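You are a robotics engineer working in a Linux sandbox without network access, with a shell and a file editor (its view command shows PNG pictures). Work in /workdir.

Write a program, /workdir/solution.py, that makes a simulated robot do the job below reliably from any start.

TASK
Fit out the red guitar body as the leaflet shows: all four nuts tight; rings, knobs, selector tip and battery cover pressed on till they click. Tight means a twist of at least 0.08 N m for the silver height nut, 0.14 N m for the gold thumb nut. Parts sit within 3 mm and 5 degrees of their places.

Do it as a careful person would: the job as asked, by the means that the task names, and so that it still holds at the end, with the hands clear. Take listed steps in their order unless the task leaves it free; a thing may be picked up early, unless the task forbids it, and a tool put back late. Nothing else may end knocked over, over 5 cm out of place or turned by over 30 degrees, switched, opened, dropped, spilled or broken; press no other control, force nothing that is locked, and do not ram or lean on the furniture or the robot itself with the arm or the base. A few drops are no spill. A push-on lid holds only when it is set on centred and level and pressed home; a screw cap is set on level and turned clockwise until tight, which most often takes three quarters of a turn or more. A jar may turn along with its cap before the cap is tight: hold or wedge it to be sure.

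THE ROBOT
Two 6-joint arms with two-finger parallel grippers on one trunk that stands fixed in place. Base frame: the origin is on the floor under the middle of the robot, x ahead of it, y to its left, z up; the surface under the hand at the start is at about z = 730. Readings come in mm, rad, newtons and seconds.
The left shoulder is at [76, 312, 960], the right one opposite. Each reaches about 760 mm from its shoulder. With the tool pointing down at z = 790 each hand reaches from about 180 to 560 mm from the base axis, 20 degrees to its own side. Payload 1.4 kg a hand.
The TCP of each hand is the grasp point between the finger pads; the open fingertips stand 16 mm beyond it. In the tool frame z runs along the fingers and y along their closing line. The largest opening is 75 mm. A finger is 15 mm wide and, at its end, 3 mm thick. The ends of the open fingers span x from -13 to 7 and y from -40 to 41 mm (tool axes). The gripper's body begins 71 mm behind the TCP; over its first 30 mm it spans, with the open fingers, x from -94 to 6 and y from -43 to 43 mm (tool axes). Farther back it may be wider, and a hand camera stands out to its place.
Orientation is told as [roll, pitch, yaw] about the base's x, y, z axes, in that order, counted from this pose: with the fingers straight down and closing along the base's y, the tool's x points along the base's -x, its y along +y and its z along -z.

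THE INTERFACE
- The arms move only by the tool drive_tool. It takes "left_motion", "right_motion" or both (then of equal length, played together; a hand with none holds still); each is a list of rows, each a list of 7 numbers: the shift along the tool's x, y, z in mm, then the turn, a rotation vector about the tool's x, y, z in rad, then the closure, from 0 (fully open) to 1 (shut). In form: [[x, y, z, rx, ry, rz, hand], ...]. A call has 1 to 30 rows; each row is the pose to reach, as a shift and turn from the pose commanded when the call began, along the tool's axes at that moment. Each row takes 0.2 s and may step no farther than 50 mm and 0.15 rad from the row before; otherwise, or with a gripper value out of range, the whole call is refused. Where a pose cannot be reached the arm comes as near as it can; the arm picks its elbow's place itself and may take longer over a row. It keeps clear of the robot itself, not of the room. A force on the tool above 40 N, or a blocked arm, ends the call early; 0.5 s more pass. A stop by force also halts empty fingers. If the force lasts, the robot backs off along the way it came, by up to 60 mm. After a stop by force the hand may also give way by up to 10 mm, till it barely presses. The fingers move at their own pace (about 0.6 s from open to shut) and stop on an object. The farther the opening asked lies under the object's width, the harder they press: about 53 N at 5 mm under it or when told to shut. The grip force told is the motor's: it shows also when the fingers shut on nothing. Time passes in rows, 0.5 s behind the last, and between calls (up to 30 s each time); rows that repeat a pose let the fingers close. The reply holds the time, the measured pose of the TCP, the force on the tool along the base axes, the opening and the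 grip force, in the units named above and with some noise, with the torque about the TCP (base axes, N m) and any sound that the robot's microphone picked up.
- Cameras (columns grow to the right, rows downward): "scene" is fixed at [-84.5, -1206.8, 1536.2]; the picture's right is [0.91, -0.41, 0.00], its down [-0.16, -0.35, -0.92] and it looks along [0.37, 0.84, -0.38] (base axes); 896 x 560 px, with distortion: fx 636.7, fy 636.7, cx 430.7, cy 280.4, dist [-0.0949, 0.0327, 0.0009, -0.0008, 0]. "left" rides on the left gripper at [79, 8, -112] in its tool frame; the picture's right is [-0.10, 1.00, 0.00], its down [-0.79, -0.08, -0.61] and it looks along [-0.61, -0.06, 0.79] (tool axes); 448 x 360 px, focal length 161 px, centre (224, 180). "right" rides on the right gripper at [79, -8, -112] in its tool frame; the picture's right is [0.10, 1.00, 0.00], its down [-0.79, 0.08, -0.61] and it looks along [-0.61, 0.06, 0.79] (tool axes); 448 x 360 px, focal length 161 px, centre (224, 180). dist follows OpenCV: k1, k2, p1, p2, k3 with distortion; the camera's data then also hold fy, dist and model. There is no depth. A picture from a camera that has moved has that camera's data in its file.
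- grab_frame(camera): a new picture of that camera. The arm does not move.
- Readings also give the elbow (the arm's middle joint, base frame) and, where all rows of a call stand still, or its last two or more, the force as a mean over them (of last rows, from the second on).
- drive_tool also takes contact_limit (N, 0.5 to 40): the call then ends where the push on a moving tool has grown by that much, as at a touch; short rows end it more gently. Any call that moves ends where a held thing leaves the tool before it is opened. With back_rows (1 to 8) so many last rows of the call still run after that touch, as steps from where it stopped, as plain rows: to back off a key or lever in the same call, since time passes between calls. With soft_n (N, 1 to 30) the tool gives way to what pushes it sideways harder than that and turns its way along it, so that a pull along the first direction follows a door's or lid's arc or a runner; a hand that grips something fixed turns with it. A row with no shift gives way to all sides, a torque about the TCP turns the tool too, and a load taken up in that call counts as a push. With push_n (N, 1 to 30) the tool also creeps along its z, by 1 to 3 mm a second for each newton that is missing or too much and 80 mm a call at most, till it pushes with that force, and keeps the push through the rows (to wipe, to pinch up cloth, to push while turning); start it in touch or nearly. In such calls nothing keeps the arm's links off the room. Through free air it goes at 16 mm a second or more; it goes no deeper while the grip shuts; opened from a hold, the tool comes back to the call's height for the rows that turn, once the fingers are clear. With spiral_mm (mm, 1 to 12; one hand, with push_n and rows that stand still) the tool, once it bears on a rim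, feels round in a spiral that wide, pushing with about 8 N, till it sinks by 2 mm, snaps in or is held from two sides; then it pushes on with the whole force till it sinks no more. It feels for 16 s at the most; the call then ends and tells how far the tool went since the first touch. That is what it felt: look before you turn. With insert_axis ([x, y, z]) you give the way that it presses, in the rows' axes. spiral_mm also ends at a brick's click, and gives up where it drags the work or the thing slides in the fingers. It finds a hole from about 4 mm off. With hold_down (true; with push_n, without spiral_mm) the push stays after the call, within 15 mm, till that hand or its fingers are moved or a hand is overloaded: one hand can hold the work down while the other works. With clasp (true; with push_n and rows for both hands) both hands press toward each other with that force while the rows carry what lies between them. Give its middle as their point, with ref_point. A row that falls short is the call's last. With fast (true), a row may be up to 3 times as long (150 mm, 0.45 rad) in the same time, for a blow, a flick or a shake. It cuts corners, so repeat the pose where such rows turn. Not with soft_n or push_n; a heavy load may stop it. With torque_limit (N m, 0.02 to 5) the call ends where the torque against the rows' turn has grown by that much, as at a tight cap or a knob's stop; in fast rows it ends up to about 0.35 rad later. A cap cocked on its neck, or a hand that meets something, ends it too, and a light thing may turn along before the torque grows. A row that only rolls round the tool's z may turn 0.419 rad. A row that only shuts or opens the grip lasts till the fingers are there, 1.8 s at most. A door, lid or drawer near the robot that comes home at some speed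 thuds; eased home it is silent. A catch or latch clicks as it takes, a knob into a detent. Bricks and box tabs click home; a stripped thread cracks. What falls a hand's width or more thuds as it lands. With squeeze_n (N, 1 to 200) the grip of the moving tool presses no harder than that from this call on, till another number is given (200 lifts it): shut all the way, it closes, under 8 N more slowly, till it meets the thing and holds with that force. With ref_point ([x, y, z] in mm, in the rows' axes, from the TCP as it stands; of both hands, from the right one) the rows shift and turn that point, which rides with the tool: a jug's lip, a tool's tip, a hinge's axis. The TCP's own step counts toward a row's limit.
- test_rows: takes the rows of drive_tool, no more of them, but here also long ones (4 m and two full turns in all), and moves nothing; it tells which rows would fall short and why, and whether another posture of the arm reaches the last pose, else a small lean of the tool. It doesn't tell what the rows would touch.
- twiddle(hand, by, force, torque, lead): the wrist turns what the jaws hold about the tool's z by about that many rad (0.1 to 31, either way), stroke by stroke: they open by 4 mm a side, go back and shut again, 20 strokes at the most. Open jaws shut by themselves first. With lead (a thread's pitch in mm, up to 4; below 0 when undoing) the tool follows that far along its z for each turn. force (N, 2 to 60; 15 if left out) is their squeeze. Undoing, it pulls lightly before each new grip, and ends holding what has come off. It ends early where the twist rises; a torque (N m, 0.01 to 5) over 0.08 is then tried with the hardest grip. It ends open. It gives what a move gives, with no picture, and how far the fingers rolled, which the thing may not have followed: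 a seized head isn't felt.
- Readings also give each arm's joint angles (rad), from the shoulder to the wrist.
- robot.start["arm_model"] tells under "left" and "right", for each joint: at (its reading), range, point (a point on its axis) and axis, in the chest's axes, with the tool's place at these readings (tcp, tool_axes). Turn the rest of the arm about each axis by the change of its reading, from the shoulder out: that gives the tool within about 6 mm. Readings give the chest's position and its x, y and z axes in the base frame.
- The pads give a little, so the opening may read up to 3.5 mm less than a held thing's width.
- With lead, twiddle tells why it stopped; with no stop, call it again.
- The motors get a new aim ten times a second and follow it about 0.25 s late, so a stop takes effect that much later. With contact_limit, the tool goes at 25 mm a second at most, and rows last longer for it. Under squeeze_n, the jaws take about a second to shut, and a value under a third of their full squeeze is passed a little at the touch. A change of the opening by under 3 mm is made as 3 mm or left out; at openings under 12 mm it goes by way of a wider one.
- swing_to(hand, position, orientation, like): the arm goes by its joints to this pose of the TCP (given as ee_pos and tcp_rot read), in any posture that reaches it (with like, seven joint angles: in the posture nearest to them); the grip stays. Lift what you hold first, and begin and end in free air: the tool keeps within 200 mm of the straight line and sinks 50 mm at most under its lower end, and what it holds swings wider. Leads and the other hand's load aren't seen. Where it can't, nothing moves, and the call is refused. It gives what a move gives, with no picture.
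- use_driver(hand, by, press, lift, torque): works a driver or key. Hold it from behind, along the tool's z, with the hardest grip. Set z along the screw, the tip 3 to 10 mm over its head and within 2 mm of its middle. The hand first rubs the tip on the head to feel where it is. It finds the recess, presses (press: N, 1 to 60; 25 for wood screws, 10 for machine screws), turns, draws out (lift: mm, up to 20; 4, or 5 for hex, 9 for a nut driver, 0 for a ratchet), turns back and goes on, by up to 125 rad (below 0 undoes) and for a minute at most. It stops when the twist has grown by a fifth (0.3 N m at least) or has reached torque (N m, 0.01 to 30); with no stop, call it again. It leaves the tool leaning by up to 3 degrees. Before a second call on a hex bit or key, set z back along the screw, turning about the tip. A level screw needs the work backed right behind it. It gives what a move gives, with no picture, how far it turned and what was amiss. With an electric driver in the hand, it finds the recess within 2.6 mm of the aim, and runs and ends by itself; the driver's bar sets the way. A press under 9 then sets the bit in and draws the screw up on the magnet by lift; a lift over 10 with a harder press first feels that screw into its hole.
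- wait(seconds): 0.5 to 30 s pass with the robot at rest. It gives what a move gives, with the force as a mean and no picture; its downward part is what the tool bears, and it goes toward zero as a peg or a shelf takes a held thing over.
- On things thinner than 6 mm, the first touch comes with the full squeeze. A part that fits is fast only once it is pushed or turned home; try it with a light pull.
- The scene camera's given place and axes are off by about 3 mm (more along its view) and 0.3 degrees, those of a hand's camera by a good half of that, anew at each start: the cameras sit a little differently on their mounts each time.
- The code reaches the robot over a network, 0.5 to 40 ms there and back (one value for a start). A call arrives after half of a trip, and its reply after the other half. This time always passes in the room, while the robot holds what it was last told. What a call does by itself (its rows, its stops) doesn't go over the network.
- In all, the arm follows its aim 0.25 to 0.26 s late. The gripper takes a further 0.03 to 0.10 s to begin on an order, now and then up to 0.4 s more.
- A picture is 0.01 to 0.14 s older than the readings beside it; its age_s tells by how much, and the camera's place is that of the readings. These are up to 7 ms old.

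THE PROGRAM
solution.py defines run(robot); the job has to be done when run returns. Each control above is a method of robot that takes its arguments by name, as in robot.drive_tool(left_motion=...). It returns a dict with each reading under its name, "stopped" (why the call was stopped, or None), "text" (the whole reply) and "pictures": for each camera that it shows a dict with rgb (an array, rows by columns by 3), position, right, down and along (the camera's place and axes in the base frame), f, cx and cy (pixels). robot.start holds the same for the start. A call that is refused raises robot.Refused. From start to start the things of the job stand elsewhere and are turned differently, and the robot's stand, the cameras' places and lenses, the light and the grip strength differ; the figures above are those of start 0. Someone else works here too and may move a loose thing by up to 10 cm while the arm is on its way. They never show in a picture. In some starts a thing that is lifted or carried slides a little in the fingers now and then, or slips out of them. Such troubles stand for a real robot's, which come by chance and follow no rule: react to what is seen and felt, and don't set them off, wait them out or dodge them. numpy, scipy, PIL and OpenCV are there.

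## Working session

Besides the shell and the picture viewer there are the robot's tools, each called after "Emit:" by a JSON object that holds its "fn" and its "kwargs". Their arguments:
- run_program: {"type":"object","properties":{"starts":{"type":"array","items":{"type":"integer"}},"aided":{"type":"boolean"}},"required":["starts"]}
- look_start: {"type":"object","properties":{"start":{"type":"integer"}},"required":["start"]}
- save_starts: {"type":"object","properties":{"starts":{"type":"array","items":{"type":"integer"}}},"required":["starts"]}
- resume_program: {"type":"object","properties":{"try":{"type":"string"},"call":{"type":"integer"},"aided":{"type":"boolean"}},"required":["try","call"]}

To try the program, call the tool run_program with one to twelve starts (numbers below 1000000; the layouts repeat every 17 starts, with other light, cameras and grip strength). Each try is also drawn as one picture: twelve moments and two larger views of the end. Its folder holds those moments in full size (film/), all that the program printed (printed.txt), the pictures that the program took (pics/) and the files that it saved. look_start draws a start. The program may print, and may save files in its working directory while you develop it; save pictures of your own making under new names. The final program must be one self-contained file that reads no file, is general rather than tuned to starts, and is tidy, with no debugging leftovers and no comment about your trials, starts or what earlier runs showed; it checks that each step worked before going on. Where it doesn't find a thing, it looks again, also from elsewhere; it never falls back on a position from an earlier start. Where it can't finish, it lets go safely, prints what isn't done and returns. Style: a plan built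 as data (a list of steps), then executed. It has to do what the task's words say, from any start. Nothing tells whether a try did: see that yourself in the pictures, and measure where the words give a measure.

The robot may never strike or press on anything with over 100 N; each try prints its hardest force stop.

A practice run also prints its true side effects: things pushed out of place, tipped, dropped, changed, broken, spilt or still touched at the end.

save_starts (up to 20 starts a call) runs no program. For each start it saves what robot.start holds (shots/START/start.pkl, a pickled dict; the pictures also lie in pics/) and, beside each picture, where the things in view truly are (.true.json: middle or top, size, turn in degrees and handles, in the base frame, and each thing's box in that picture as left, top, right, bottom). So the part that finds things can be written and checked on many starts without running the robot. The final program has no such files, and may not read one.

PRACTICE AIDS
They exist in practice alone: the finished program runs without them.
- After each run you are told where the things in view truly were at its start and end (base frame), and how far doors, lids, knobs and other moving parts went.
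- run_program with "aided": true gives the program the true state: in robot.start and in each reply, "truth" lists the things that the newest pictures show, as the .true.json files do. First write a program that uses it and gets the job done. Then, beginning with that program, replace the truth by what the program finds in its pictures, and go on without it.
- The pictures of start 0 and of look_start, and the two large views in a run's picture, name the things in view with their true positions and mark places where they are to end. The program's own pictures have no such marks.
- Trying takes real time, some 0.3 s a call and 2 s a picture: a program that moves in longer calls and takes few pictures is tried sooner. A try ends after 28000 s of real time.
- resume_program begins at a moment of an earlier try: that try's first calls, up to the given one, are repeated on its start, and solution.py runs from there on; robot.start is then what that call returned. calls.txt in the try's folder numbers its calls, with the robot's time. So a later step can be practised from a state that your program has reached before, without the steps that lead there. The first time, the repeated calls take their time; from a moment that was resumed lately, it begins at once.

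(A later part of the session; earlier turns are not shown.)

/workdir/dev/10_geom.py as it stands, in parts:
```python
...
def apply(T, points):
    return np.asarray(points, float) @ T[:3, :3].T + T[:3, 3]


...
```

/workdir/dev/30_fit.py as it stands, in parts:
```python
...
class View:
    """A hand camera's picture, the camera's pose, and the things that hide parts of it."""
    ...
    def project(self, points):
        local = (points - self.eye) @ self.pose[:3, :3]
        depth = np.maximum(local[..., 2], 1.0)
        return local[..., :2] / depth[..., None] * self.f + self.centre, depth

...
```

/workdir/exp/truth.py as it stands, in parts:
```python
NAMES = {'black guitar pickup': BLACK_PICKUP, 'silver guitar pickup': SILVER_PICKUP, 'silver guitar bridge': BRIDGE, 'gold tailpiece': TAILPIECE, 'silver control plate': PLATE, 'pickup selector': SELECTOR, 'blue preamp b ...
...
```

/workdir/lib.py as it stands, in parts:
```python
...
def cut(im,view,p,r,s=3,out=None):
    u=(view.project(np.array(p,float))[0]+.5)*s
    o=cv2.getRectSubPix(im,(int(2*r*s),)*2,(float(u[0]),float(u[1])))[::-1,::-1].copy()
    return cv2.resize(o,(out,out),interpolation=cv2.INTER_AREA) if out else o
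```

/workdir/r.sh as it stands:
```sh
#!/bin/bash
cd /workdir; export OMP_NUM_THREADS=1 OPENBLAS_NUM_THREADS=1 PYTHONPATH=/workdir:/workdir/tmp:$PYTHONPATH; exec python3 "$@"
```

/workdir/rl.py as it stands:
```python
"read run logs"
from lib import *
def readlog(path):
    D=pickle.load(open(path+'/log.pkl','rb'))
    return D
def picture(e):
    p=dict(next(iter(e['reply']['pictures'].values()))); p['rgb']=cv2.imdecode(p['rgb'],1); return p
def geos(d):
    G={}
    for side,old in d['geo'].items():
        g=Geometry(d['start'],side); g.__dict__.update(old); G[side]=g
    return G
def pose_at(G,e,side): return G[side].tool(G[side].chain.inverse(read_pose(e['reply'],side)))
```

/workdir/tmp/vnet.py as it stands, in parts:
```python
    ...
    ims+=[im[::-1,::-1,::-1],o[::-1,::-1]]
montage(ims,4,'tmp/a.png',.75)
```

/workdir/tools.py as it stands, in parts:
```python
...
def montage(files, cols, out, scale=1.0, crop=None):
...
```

```bash
cd /workdir; cat net.py label4.py tmp/t3.py tmp/t4.py; ls data
```

```text
"a small U-shaped net in numpy, and its training: net.py OUT steps [init] [holdout]"
import os; os.environ['OMP_NUM_THREADS']=os.environ['OPENBLAS_NUM_THREADS']='1'
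import numpy as np, cv2, pickle, glob, sys, time, gc
from scipy.linalg.blas import sgemm
cv2.setNumThreads(1)
WIDTHS=(20,32,40,40); NC=14; f4=np.float32
def shapes():
    a,b,c,d=WIDTHS
    return [(9,12,a),(9,a,a), (1,4*a,b),(9,b,b),(9,b,b), (1,4*b,c),(9,c,c),(9,c,c), (1,4*c,d),(9,d,d), (1,d,c),(1,c,b),(9,b,b),(1,b,a),(9,a,a),(1,a,NC+1)]
def init(rng):
    P=[]
    for i,(k,m,n) in enumerate(shapes()):
        g=.35 if (k==9 and i>0) or i in(10,11,13,15) else 1
        P+=[(rng.standard_normal((k,m,n))*g*(2/(k*m))**.5).astype(f4),np.zeros(n,f4)]
    P[-1][0]=3; return P
def s2d(x):
    N,H,W,C=x.shape; return x.reshape(N,H//2,2,W//2,2,C).transpose(0,1,3,2,4,5).reshape(N,H//2,W//2,4*C)
def d2s(x):
    N,H,W,C=x.shape; return x.reshape(N,H,W,2,2,C//4).transpose(0,1,3,2,4,5).reshape(N,2*H,2*W,C//4)
def pad(x):
    N,H,W,C=x.shape; o=np.zeros((N,H+2,W+2,C),f4); o[:,1:-1,1:-1]=x; return o
class Tape:
    def __init__(s,P): s.P,s.G,s.i=P,[None]*len(P),0
    def conv(s,x,relu=True):
        i=s.i; s.i+=2; W,b=s.P[i:i+2]; N,H,Wd,C=x.shape; n=W.shape[2]
        if len(W)==1:
            xf=x.reshape(-1,C); y=(xf@W[0]).reshape(N,H,Wd,n); y+=b
        else:
            xf=pad(x).reshape(-1,C); o=np.zeros((len(xf),n),f4); m=Wd+3; M=len(xf)-2*m; offs=[r*(Wd+2)+c for r in range(3) for c in range(3)]
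            for k,off in enumerate(offs): sgemm(1.,W[k].T,xf[off:off+M].T,1.,o[m:m+M].T,overwrite_c=1)
            y=o.reshape(N,H+2,Wd+2,n)[:,1:-1,1:-1]+b
        if relu: np.maximum(y,0,out=y)
        def back(g):
            if relu: g=g*(y>0)
            gf=g.reshape(-1,n); s.G[i+1]=np.ones(len(gf),f4)@gf
            if len(W)==1: s.G[i]=(xf.T@gf)[None]; return (gf@W[0].T).reshape(x.shape)
            gp=pad(g).reshape(-1,n)[m:m+M]; s.G[i]=np.stack([xf[off:off+M].T@gp for off in offs])
            if i==0: return None
            dx=np.zeros_like(xf)
            for k,off in enumerate(offs): sgemm(1.,W[k].T,gp.T,1.,dx[off:off+M].T,trans_a=1,overwrite_c=1)
            return dx.reshape(N,H+2,Wd+2,C)[:,1:-1,1:-1]
        return y,back
    def run(s,x):
        backs=[]; skips=[]; sg={}
        def res(x):
            y,b=s.conv(x); backs.append(lambda g:g+b(g)); return x+y
        for level,n in enumerate((1,2,2,1)):
            x,b=s.conv(s2d(x)); backs.append((lambda g,b=b,level=level:d2s(b(g))+sg[level-1]) if level else b)
            for _ in range(n): x=res(x)
            skips.append(x)
        for level,n in ((2,0),(1,1),(0,1)):
            y,b=s.conv(x,False); N,H,W,C=y.shape
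            x=(skips[level].reshape(N,H,2,W,2,C)+y[:,:,None,:,None]).reshape(N,2*H,2*W,C)
            def up(g,b=b,level=level,sh=(N,H,2,W,2,C)):
                sg[level]=g; g=g.reshape(sh); return b(g[:,:,0,:,0]+g[:,:,0,:,1]+g[:,:,1,:,0]+g[:,:,1,:,1])
            backs.append(up)
            for _ in range(n): x=res(x)
        y,b=s.conv(x,False); backs.append(b); s.backs=backs; return y
    def backward(s,g):
        for b in s.backs[::-1]: g=b(g)
        s.backs=None; return s.G
def prep(rgb): return np.sqrt(rgb.astype(f4)/255)*4-2.4
def predict(P,rgb):
    T=Tape(P); y=T.run(prep(cv2.copyMakeBorder(rgb,0,-rgb.shape[0]%16,0,0,cv2.BORDER_REPLICATE))[None])[0,:rgb.shape[0]//2]; T.backs=None
    e=np.exp(y[...,:NC]-y[...,:NC].max(-1,keepdims=True)); return e/e.sum(-1,keepdims=True),y[...,NC]
def load(files):
    D=[]
    for f in files:
        for s in pickle.load(open(f,'rb')): D.append(dict(png=cv2.imencode('.jpg',cv2.imdecode(s['png'],1),[cv2.IMWRITE_JPEG_QUALITY,97,cv2.IMWRITE_JPEG_SAMPLING_FACTOR,cv2.IMWRITE_JPEG_SAMPLING_FACTOR_444])[1],lab=s['lab'],spots=s['spots'],hard=[],w=s.get('weight',1.)))
    return D
S=80
def crops(rng,s,n):
    im=cv2.imdecode(s['png'],1); lab=cv2.imdecode(s['lab'],1); out=[]
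    for _ in range(n):
        u=rng.random()
        c=s['hard'][rng.integers(len(s['hard']))]+rng.normal(0,8,2) if u<.2 and len(s['hard']) else s['spots'][rng.integers(len(s['spots']))]+rng.normal(0,14,2) if u<.8 and len(s['spots']) else rng.random(2)*[448,360]
        a=rng.uniform(0,2*np.pi) if rng.random()<.5 else rng.normal(0,.3); k=np.exp(rng.uniform(-.35,.3)); A=k*np.array([[np.cos(a),-np.sin(a)],[np.sin(a),np.cos(a)]])@(np.eye(2)+rng.normal(0,.05,(2,2)))*[rng.choice([-1,1]),1]
        t=c-A@np.array([(S-1)/2]*2)
        x=cv2.warpAffine(im,np.c_[A,t],(S,S),flags=cv2.INTER_CUBIC|cv2.WARP_INVERSE_MAP,borderMode=cv2.BORDER_REPLICATE).astype(f4)/255
        y=cv2.warpAffine(lab,np.c_[2*A,t+A@[.5,.5]],(S//2,S//2),flags=cv2.INTER_NEAREST|cv2.WARP_INVERSE_MAP,borderValue=(255,0,0))
        if rng.random()<.4: x=cv2.GaussianBlur(x,(0,0),rng.uniform(.4,1.1))
        elif rng.random()<.3: x=x+rng.uniform(0,1)*(x-cv2.GaussianBlur(x,(0,0),1))
        g=x.mean(-1,keepdims=True); x=np.clip(g+(x-g)*f4(np.exp(rng.normal(0,.12))),0,1)**f4(np.exp(rng.normal(0,.12)))*np.exp(rng.normal(0,.17)+rng.normal(0,.05,3)).astype(f4)
        x=x+rng.standard_normal(x.shape,f4)*f4(rng.uniform(0,.015))
        out.append((prep(np.clip(x,0,1)*255),y))
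    return out
def score(P,D,mine=False):
    I=np.zeros(NC); U=np.zeros(NC)
    for s in D:
        p,h=predict(P,cv2.imdecode(s['png'],1)); lab=cv2.imdecode(s['lab'],1)[::2,::2,0]; c=p.argmax(-1); ok=lab<255
        gc.collect(0)
        I+=np.bincount(lab[ok&(c==lab)],minlength=NC); U+=np.bincount(lab[ok],minlength=NC)+np.bincount(c[ok&(c!=lab)],minlength=NC)
        if mine: s['hard']=np.argwhere(cv2.erode((ok&(c!=lab)).astype(np.uint8),np.ones((2,2))))[:,::-1]*2.
    return (I/np.maximum(U,1)).round(2)
if __name__=='__main__':
    out,steps=sys.argv[1],int(sys.argv[2]); rng=np.random.default_rng(); files=sorted(glob.glob('data/set_*'))
    P=pickle.load(open(sys.argv[3],'rb')) if len(sys.argv)>3 and sys.argv[3]!='-' else init(rng); held=sys.argv[4].split(',') if len(sys.argv)>4 else []
    V=load([f for f in files if any(h in f for h in held)]); D=load([f for f in files if not any(h in f for h in held)]); w=np.array([s['w'] for s in D]); w/=w.sum()
    M=[0*p for p in P]; Q=[0*p for p in P]; t0=time.time(); run=0; pool=[]; peak=float(os.environ.get('LR',2.5e-3))
    for it in range(1,steps+1):
        if len(pool)<200:
            for i in rng.choice(len(D),40,p=w): pool+=crops(rng,D[i],6)
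            pool=[pool[i] for i in rng.permutation(len(pool))]
        B,pool=pool[:16],pool[16:]; x=np.stack([b[0] for b in B]); lab=np.stack([b[1] for b in B]); c=lab[...,0]; ok=c<255; fg=ok&(c>0)
        T=Tape(P); y=T.run(x); z=y[...,:NC]; e=np.exp(z-z.max(-1,keepdims=True)); p=e/(e@np.ones(NC,f4))[...,None]
        hot=np.eye(256,NC,dtype=f4)[c]; wt=(ok+fg*.5).astype(f4)/c.size; g=np.empty_like(y); g[...,:NC]=(p-hot)*wt[...,None]
        d=y[...,NC]-lab[...,1]/f4(255); g[...,NC]=np.clip(d*8,-1,1)*fg*(1/c.size)
        run=.995*run+.005*float((-np.log((p*hot).sum(-1)+1e-6)*wt).sum()); G=T.backward(g)
        n=sum(float((a*a).sum()) for a in G)**.5; k=f4(min(1,.5/n)); lr=peak*min(it/500,1)*(.01+.99*.5*(1+np.cos(np.pi*it/steps)))
        for a,m,q,gr in zip(P,M,Q,G):
            gr=gr*k; m*=.9; m+=.1*gr; q*=.99; q+=.01*gr*gr; a*=f4(1-lr*.02); a-=f4(lr*(1-.99**it)**.5/(1-.9**it))*m/(np.sqrt(q)+1e-8)
        if it%50==0: gc.collect()
        if it%5000==0 or it in(100,1000,steps):
            if it>=5000: score(P,[D[i] for i in rng.permutation(len(D))[:600]],True)
            print(it,'%.0fs loss %.4f up %.3f'%(time.time()-t0,run,np.abs(d[fg]).mean()),score(P,V[::2]) if V else '',flush=True); pickle.dump(P,open(out,'wb'))
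"per-pixel labels for every picture of logged aided runs: label4.py RUN... -> data/set_RUN.pkl"
from label3 import *
SHIFT=frame([1.35,.9,0]); POSES=pickle.load(open('/workdir/data/poses.pkl','rb'))
for k in POSES:
    if k[0]==7 and 'knob' in k[1] and k[6]>80: POSES[k]=POSES[k]@frame(R=rot(np.pi*X))
def true_pose(t,L):
    "pose in the est. frame, and whether the lean's direction is known"
    T=SHIFT@pose_of(t,L); k=canon(POSES,key(L,t))
    if (t['tilt'] or 0)<4 or t['tilt']>176: return T,True
    if POSES.get(k) is not None: return frame(T[:3,3],POSES[k][:3,:3]),True
    return T,False
HOLES=np.zeros((300,400),np.uint8)
for sh in POCKETS.values(): cv2.fillPoly(HOLES,[(sh.edges[:,:2]+[200,150]).round().astype(np.int32)],1)
def render(v,parts,unsure):
    cls=np.zeros(v.size[::-1],np.uint8); up=cls.copy(); depth=np.full(cls.shape,np.inf)
    for kind,T in parts:
        c=cast(v,kind.shape,T)
        if c is None: continue
        box,d,p=c
        for sh,S in [*v.screens[:2],(BODY,np.eye(4)),(SLAB,np.eye(4))]:
            _,e,hit=cast(v,sh,S,box)
            if sh is BODY: e=np.where(HOLES[np.clip(hit[...,1]+150,0,299).astype(int),np.clip(hit[...,0]+200,0,399).astype(int)]>0,np.inf,e)
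            d=np.where(e<d-(0 if sh in FINGERS.values() else 1.5),np.inf,d)
        m=d<depth[box]; depth[box][m]=d[m]; cls[box][m]=ORDER.index(kind)+1
        cls[box][m&(cast(v,*v.screens[2],box)[1]<d)]=255
        z=abs(p[...,2])/kind.top if kind.two_sided else (p[...,2]-kind.bottom)/(kind.top-kind.bottom)
        up[box][m]=(np.clip(z,0,1)*255)[m]
    for kind,T in unsure:
        uv,d=v.project(T[:3,3]); r=np.linalg.norm(kind.corners,axis=1).max()*v.f/d*(1+.5*np.linalg.norm(uv-v.centre)/v.f)
        if d>15 and r<300 and abs(uv).max()<2000: cls[(cv2.circle(np.zeros_like(cls),tuple(uv.astype(int).tolist()),int(r+2),1,-1)>0)&(cls==0)]=255
    return cls,up
def label(run,every=1):
    L=int(run.split('start')[1])%17; d=readlog(run); G=geos(d); out=[]; kept=[]; last={}; width={}; low=0
    pics=[e for e in d['log'] if e['call']=='grab_frame']
    for e in pics[::-1]:
        for name in NAMES:
            ts=[t for t in things(e) if t['name']==name]
            last[name]=(ts+[t for t in last.get(name,[]) if all(np.linalg.norm(np.subtract(t['centre'],u['centre']))>8 for u in ts)])[:COUNT[NAMES[name]]]
    for e in d['log']:
        for side in G:
            if 'reply' in e and side+'_width' in e['reply']: width[side]=e['reply'][side+'_width']
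        if e['call']!='grab_frame' or e['args']['camera'] not in G: continue
        side=e['args']['camera']; g=G[side]; pic=picture(e); parts=[]; unsure=[]
        given=inv(read_pose(d['start'],side))@camera_pose(d['start']['pictures'][side]); q=g.chain.inverse(camera_pose(pic)@inv(given)); T=g.tool(q)
        for name,kind in NAMES.items():
            ts=[t for t in things(e) if t['name']==name]
            last[name]=(ts+[t for t in last[name] if all(np.linalg.norm(np.subtract(t['centre'],u['centre']))>8 for u in ts)])[:COUNT[kind]]
            for i,t in enumerate(last[name]):
                P,known=true_pose(t,L)
                (parts if known and i<len(ts) else unsure).append((kind,P))
        if any(np.linalg.norm(twist_to(T,K)*[1,1,1,80,80,80])<14 for K in kept[-4:]): continue
        v=View(pic,T@g.mount,[(sh,T@l) for sh,l in hand_pieces(width.get(side,75))]); v.tool=T; own=list(v.screens)
        model=[(s,np.eye(4)) for s in (*POCKETS.values(),BOARD_EDGE)]+[(k.shape,P) for k,P in parts if P[2,3]<-15 and P[2,2]>.998]
        v.screens+=[(k.shape,P) for k,P in parts+unsure if P[2,3]>=-15]
        r=fit([v],model,np.eye(4),g.doubt(q,0)+spread(1,.002),(5,3,2)); v.screens=own
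        if r.score<.42: low+=1; continue
        v.move(inv(r.pose)); kept.append(T)
        for i,(kind,P) in enumerate(parts):
            if np.linalg.norm(P[:3,3]-v.eye)<220:
                f=fit([v],kind.shape,P,spread(.5,[.02,.02,.01]),(3,2),screens=[(BODY,np.eye(4))]+[(k.shape,Q) for k,Q in parts if Q is not P and np.linalg.norm(Q[:3,3]-P[:3,3])<60])
                if f.score>.5: parts[i]=(kind,f.pose)
        cls,up=render(v,parts,unsure)
        uv=[v.project(P[:3,3])[0] for kind,P in parts if v.shows(P[None,:3,3],-3)[0]]
        out.append(dict(png=e['reply']['pictures'][side]['rgb'],lab=cv2.imencode('.png',np.dstack([cls,up,up*0]))[1],spots=np.array(uv).reshape(-1,2),parts=[(k.name,P) for k,P in parts],camera=v.pose,tool=v.tool,width=width.get(side,75),f=pic['f'],cx=pic['cx'],cy=pic['cy'],n=e['n']))
    pickle.dump(out[::every],open('data/set_'+run.split('/')[-1]+'.pkl','wb')); print(run[5:],len(out),'low',low,end='; ',flush=True)
if __name__=='__main__':
    for run in sys.argv[1:]: label(run,int(os.environ.get('EVERY',1)))
import sys; sys.path.insert(0,'/workdir')
from label4 import *
GO=[(TAILPIECE,TAIL_X,0,9,6),(HEIGHT_NUT,BRIDGE_X,-37,11,2),(HEIGHT_NUT,BRIDGE_X,37,11,2),(BRIDGE,BRIDGE_X,0,15,6),(THUMB_NUT,TAIL_X,-41,28,2),(THUMB_NUT,TAIL_X,41,28,2),(SILVER_PICKUP,-28.5,0,-1,8),(BLACK_PICKUP,47.6,0,-1,8),(RING,-28.5,0,4,2),(RING,47.6,0,4,2),(BATTERY,*BATTERY_AT,-14,16),(SELECTOR,*SELECTOR_AT,5,5),(PLATE,*PLATE_AT,2,5),(COVER,*BATTERY_AT,5,2),(TIP,*SELECTOR_AT,24,1),(KNOB,PLATE_AT[0]-27.6,PLATE_AT[1],15,1),(KNOB,PLATE_AT[0]+27.6,PLATE_AT[1],15,1)]
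def layout(L):
    st=pickle.load(open(f'shots/{L}/start.pkl','rb')); rb=SimpleNamespace(start=st); hands=[Hand(rb,s) for s in ('left','right')]
    body=body_of(L)@inv(SHIFT)
    for h in hands: h.geometry.reset(body)
    seen={}; import json
    for c in ['scene','left','right']:
        for t in json.load(open(f'shots/{L}/pics/000_{c}.true.json'))['things']:
            if t['name'] in NAMES: seen[canon(POSES,key(L,t))]=t
    parts=[Part(NAMES[t['name']],true_pose(t,L)[0],None) for t in seen.values()]
    for k,T in POSES.items():
        if k[0]==L and k not in seen and sum(p.kind is NAMES[k[1]] for p in parts)<COUNT[NAMES[k[1]]]: parts.append(Part(NAMES[k[1]],frame(apply(SHIFT@inv(body_of(L)),k[2:5]),T[:3,:3]),None))
    for p in parts:
        if abs(p.pose[2,2])>.998: p.pose=resting(p.kind,turn_onto(p.pose[:3,2],Z*np.sign(p.pose[2,2]))@p.pose[:3,:3],np.r_[p.place[:2],-36 if p.place[2]+p.kind.bottom>-42 else -48])
    return hands,parts,body
if __name__=='__main__':
  for L in map(int,sys.argv[1:]):
    hands,parts,body=layout(L); out=[]; t=time.time(); total=0
    for kind,x,y,z,drop in GO:
        c=[p for p in parts if p.kind is kind and not p.fitted]
        if not c: out.append('(no %s)'%kind.name); continue
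        p=c[0]; goal=frame([x,y,z]); txt=''; at=apply(body,p.place).round().astype(int); T0=np.degrees(angle(p.pose[:3,2],Z))
        for n in range(6):
            m=plan_move(hands,Ground([q for q in parts if q is not p]),p,goal,drop)
            if m is None: txt+=' NONE%s T%d'%(at,T0); break
            txt+=' %s%d'%(m.hand.side[0],np.degrees(angle(m.tool[:3,2],-Z))); total+=1
            if m.final: break
            p.pose=m.target
        else: txt+=' LOOP'
        p.pose=goal; p.fitted=True
        if kind in (HEIGHT_NUT,THUMB_NUT):
            p.pose=raised(goal,-5 if kind is HEIGHT_NUT else -6); s=plan_stroke(hands,Ground([q for q in parts if q is not p]),p)
            txt+=' NOSTROKE' if s is None else ' [%s%d/%d]'%(s[0].side[0],np.degrees(angle(s[1][:3,2],-Z)),np.degrees(s[2]))
        out.append(kind.name.split()[-1][:3]+txt)
    print('L%d'%L,CEN[L],'%d moves %.0fs:'%(total,time.time()-t),';'.join(out),flush=True)
from t3 import *
def why(L,step,n=4):
    hands,parts,body=layout(L)
    for kind,x,y,z,drop in GO[:step]:
        p=[p for p in parts if p.kind is kind and not p.fitted][0]; p.fitted=True; p.pose=frame([x,y,z-(5 if 'nut' in kind.name else 0)])
    kind,x,y,z,drop=GO[step]; p=[p for p in parts if p.kind is kind and not p.fitted][0]; gr=Ground([q for q in parts if q is not p]); g=kind.grasps
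    T=(frame([x,y,z])@kind.alike)[:,None]@g.poses; tilt=np.degrees(np.arccos(np.abs(g.poses[:,2,2]))); low=np.array([(apply(P,hand_at(w))[:,2]).min()-kind.bottom for P,w in zip(g.poses,g.width)])
    print('L',L,kind.name,len(g.cost))
    for h in hands:
        c,l=pose_costs(h,gr,T,g.width,g.opening,99); l=np.where(np.isfinite(c),l,np.inf); a=l.argmin(0); l=l.min(0); ok=np.isfinite(l)&g.final&(low>-1)
        for j in sorted(np.flatnonzero(ok),key=lambda j:l[j]+.1*g.cost[j])[:n]:
            P=apply(T[a[j],j],hand_at(g.opening[j])); cl=gr.cells(P[:,:2]); k=(P[:,2]-gr.maps[HAND_TIP.astype(int),cl[:,1],cl[:,0]]).argmin()
            print('  ',h.side,'tilt %.0f lift %.1f low %.1f cost %.1f pinch %d'%(tilt[j],l[j],low[j],g.cost[j],g.pinch[j]),HAND[k],P[k].round())
if __name__=='__main__':
    why(4,2); why(10,2,2); why(10,10,2); why(4,13,2); why(10,13,2); why(4,8,2)
    for k in KINDS: t=time.time(); n=len(k.grasps.cost); k.toppled; print(k.name,n,'%.1fs'%(time.time()-t),end='; ')
009_start0.pkl
010_start1.pkl
010_start10.pkl
010_start2.pkl
010_start3.pkl
010_start5.pkl
010_start6.pkl
010_start7.pkl
010_start8.pkl
017_start19.pkl
017_start20.pkl
017_start21.pkl
017_start25.pkl
017_start26.pkl
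017_start27.pkl
017_start28.pkl
017_start29.pkl
017_start30.pkl
017_start31.pkl
017_start32.pkl
017_start33.pkl
net1.pkl
net1_30k.pkl
net2.pkl
poses.pkl
set_009_start0.pkl
set_010_start1.pkl
set_010_start10.pkl
set_010_start2.pkl
set_010_start3.pkl
set_010_start5.pkl
set_010_start6.pkl
set_010_start7.pkl
set_010_start8.pkl
set_017_start19.pkl
set_017_start20.pkl
set_017_start21.pkl
set_017_start25.pkl
set_017_start26.pkl
set_017_start27.pkl
set_017_start28.pkl
set_017_start29.pkl
set_017_start30.pkl
set_017_start31.pkl
set_017_start32.pkl
set_017_start33.pkl
set_018_start43.pkl
set_018_start46.pkl
set_018_start48.pkl
set_018_start49.pkl
set_018_start50.pkl
```

```bash
cd /workdir; cat > tmp/v20.py <<'E'
from rl import *
d=readlog('runs/020_start9'); ims=[]
for e in d['log']:
    if e['call']=='grab_frame': pic=e
    if e.get('tag')=='cam':
        v=View(picture(pic),e['view']); T=e['other']; s=4
        im=cv2.resize(v.rgb[...,::-1],None,fx=s,fy=s,interpolation=cv2.INTER_CUBIC)
        for y,col in ((-30,(0,0,255)),(-20,(0,255,255)),(-8,(255,255,255)),(4,(0,255,255)),(30,(0,0,255))):
            P=apply(T,[[x,y,z] for x,z in ((58,-108),(72,-98),(88,-104),(100,-120))])
            u=((v.project(P)[0]+.5)*s).astype(np.int32); cv2.polylines(im,[u],False,col,1,cv2.LINE_AA)
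        ims.append(cut(im,v,apply(T,[70,-8,-110]),70,s,500))
print(len(ims)); montage(ims,3,'tmp/a.png')
E
./r.sh tmp/v20.py; cat exp/truth.py | wc -c; grep -n "^def \|^[A-Z]* *=" exp/truth.py | cut -c1-150
```

```text
6
9671
1:NAMES = {'black guitar pickup': BLACK_PICKUP, 'silver guitar pickup': SILVER_PICKUP, 'silver guitar bridge': BRIDGE, 'gold tailpiece': TAILPIECE, 's
2:TILTED = {(0, 'orange selector tip', 439, -293, 748): [0.054, 0.343, 0.938, 285.135, -0.121, 0.934, -0.335, -78.313, -0.991, -0.096, 0.092, -30.423]
3:def true_body(body): return frame([467 + 50 * round((body[0, 3] - 467) / 50), 42 + 50 * round((body[1, 3] - 42) / 50), 778], rot(-np.pi / 2 * Z))
4:def truth_part(t, body):
```

View /workdir/tmp/a.png

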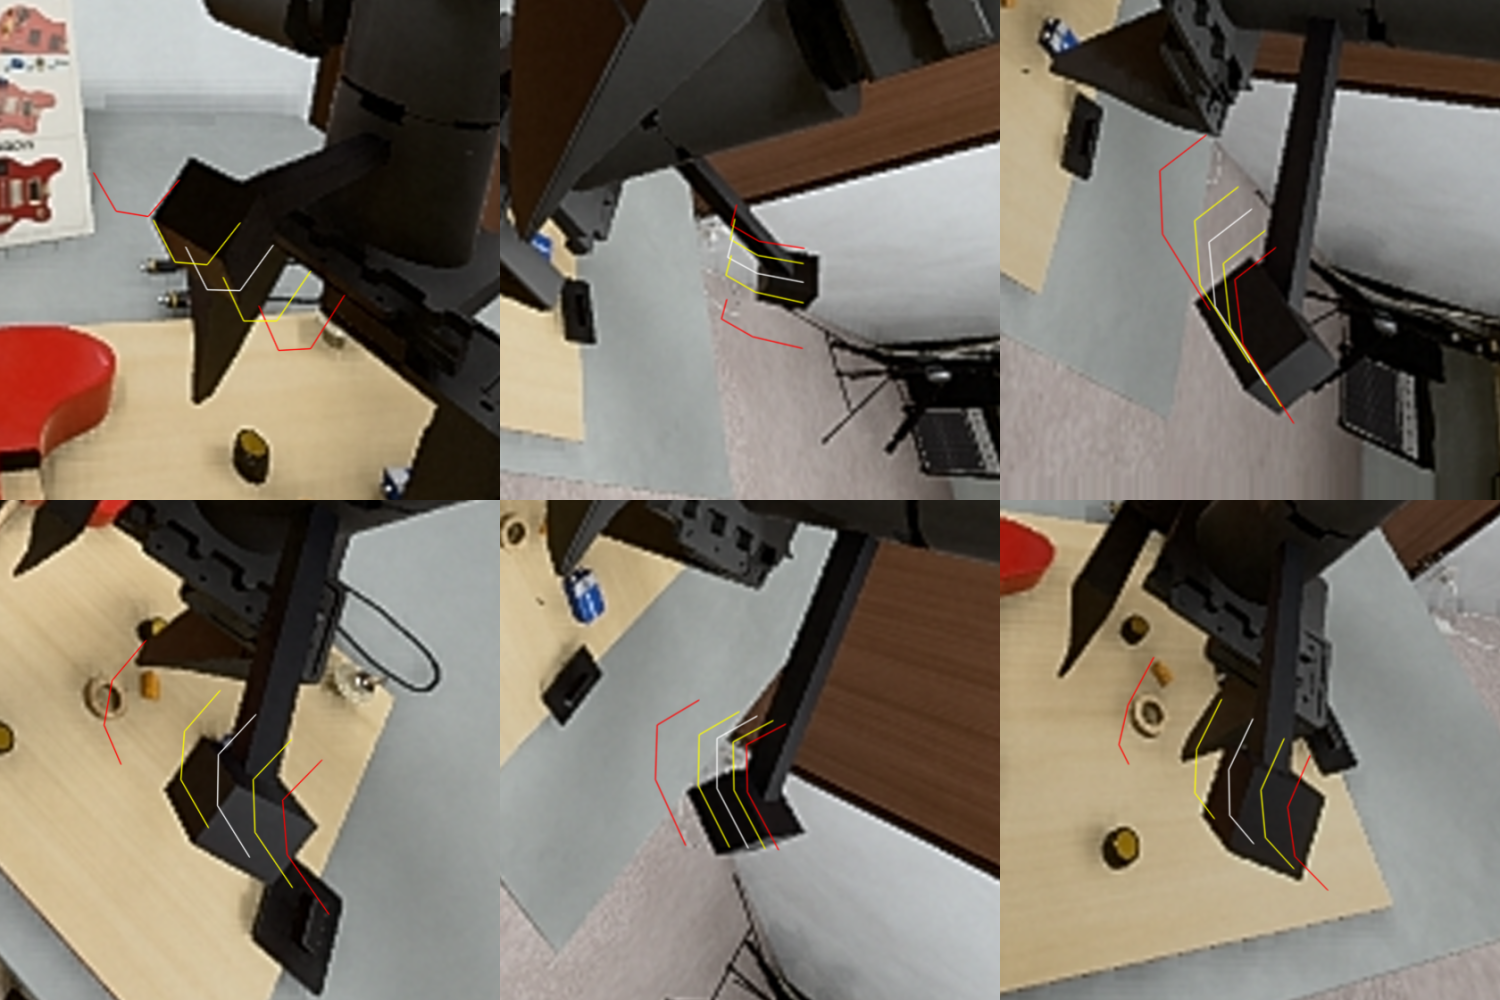

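```bash
cd /workdir
cat > tmp/t5.py <<'E'
from label4 import *
import collections
C=collections.defaultdict(list)
for k in POSES:
    if k[6]>3: C[NAMES[k[1]].name].append('%d@L%d'%(k[6],k[0]))
for n in C: print(n,' '.join(sorted(C[n],key=lambda s:int(s.split('@')[0]))))
E
./r.sh tmp/t5.py | cut -c1-400; sed -n 1,60p label3.py | cut -c1-220 | head -30; cat label.py | head -14 | cut -c1-420; tail -2 tmp/net2.log
```

```text
selector tip 86@L1 89@L0 89@L2 89@L3 89@L5 89@L6 89@L7 89@L9 89@L10 89@L11 89@L15 90@L4 90@L8 90@L12 90@L13 90@L14 90@L16
ring 7@L1 9@L10 10@L6 10@L9 12@L3 12@L11 14@L8 15@L12 15@L15 15@L16 17@L5
thumb nut 42@L1 90@L2 90@L2 90@L3 90@L5 90@L7 90@L9 90@L14
battery 25@L11 26@L2 50@L14
control plate 11@L2 12@L10 13@L6 13@L7 13@L9 39@L3
height nut 50@L10 51@L8 151@L14 180@L2
black pickup 13@L5 16@L8 18@L3 24@L15
knob 88@L7 89@L4
tailpiece 21@L6
silver pickup 22@L11 24@L6 90@L7
battery cover 9@L10 10@L9 13@L15
selector 64@L16
"per-pixel labels -> data/set_RUN.pkl"
from label2 import *
ORDER=[TAILPIECE,HEIGHT_NUT,BRIDGE,THUMB_NUT,SILVER_PICKUP,BLACK_PICKUP,RING,BATTERY,SELECTOR,PLATE,COVER,TIP,KNOB]
COUNT={k:2 if k in (HEIGHT_NUT,THUMB_NUT,RING,KNOB) else 1 for k in ORDER}
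SLAB=Shape().prism(BOARD,-48,-36,weight=0)
def cast(v,shape,T,box=None):
    "depth and local point of the first hit for the pixels of a box"
    uv,d=v.project(apply(T,shape.corners()))
    if box is None:
        if d.max()<15: return None
        lo=np.clip(np.floor(uv.min(0)),0,v.size).astype(int); hi=np.clip(np.ceil(uv.max(0))+1,0,v.size).astype(int)
        if (hi<=lo).any() or d.min()<2: return None
        box=(slice(lo[1],hi[1]),slice(lo[0],hi[0]))
    yy,xx=np.mgrid[box]; B=inv(T); r=v.rays(np.stack([xx,yy],-1))@B[:3,:3].T; e=apply(B,v.eye); best=np.full(xx.shape,np.inf)
    for s in shape.solids:
        a=s.planes[:,:3]@e+s.planes[:,3]; b=r@s.planes[:,:3].T; t=-a/np.where(abs(b)<1e-9,1e-9,b)
        en=np.where(b<0,t,0).max(-1); le=np.where(b>=0,t,1e9).min(-1); best=np.where((le>en)&(en>5),np.minimum(best,en),best)
    return box,best,e+r*np.where(np.isfinite(best),best,0)[...,None]
def render(v,parts,unsure):
    cls=np.zeros(v.size[::-1],np.uint8); up=cls.copy(); depth=np.full(cls.shape,np.inf)
    for kind,T in parts:
        c=cast(v,kind.shape,T)
        if c is None: continue
        box,d,p=c
        for sh,S in [*v.screens[:2],(BODY,np.eye(4)),(SLAB,np.eye(4))]:
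            d=np.where(cast(v,sh,S,box)[1]<d-(0 if sh in FINGERS.values() else 4),np.inf,d)
        m=d<depth[box]; depth[box][m]=d[m]; cls[box][m]=ORDER.index(kind)+1
        cls[box][m&(cast(v,*v.screens[2],box)[1]<d)]=255
        z=abs(p[...,2])/kind.top if kind.two_sided else (p[...,2]-kind.bottom)/(kind.top-kind.bottom)
        up[box][m]=(np.clip(z,0,1)*255)[m]
"true camera poses and part poses for the pictures of aided runs -> data/RUN.pkl"
from rl import *
import os
exec(open('/workdir/exp/truth.py').read())
CEN={0:(517,-8),1:(567,-58),2:(567,42),3:(517,-8),4:(567,-58),5:(517,-8),6:(517,-58),7:(567,-8),8:(567,42),9:(467,42),10:(567,-108),11:(567,-58),12:(467,-8),13:(467,42),14:(467,-58),15:(517,-8),16:(467,-108)}
def body_of(L): return frame([*CEN[L],778],rot(-np.pi/2*Z))
def pose_of(t,L,phi=0.):
    "the pose in the guitar frame, leaning toward phi"
    tilt=np.radians(t['tilt'] or 0); A=rot(tilt*np.array([-np.sin(phi),np.cos(phi),0])); yaw=np.radians(t['yaw'])
    n=np.array([-np.sin(yaw),np.cos(yaw),0]); a,b=n@A[:,0],n@A[:,1]; psi=np.arctan2(-a,b)
    R=A@rot(psi*Z)
    if R[:2,0]@[np.cos(yaw),np.sin(yaw)]<0: R=A@rot((psi+np.pi)*Z)
    return inv(body_of(L))@frame(t['centre'],R)
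def things(e): return [t for t in e['reply'].get('truth') or [] if t['name'] in NAMES]
5000 392s loss 0.2279 up 0.149 [0.98 0.55 0.36 0.26 0.36 0.71 0.77 0.49 0.38 0.33 0.56 0.05 0.06 0.65]
10000 789s loss 0.2229 up 0.202 [0.99 0.71 0.41 0.59 0.43 0.73 0.73 0.69 0.55 0.44 0.53 0.11 0.38 0.37]
```

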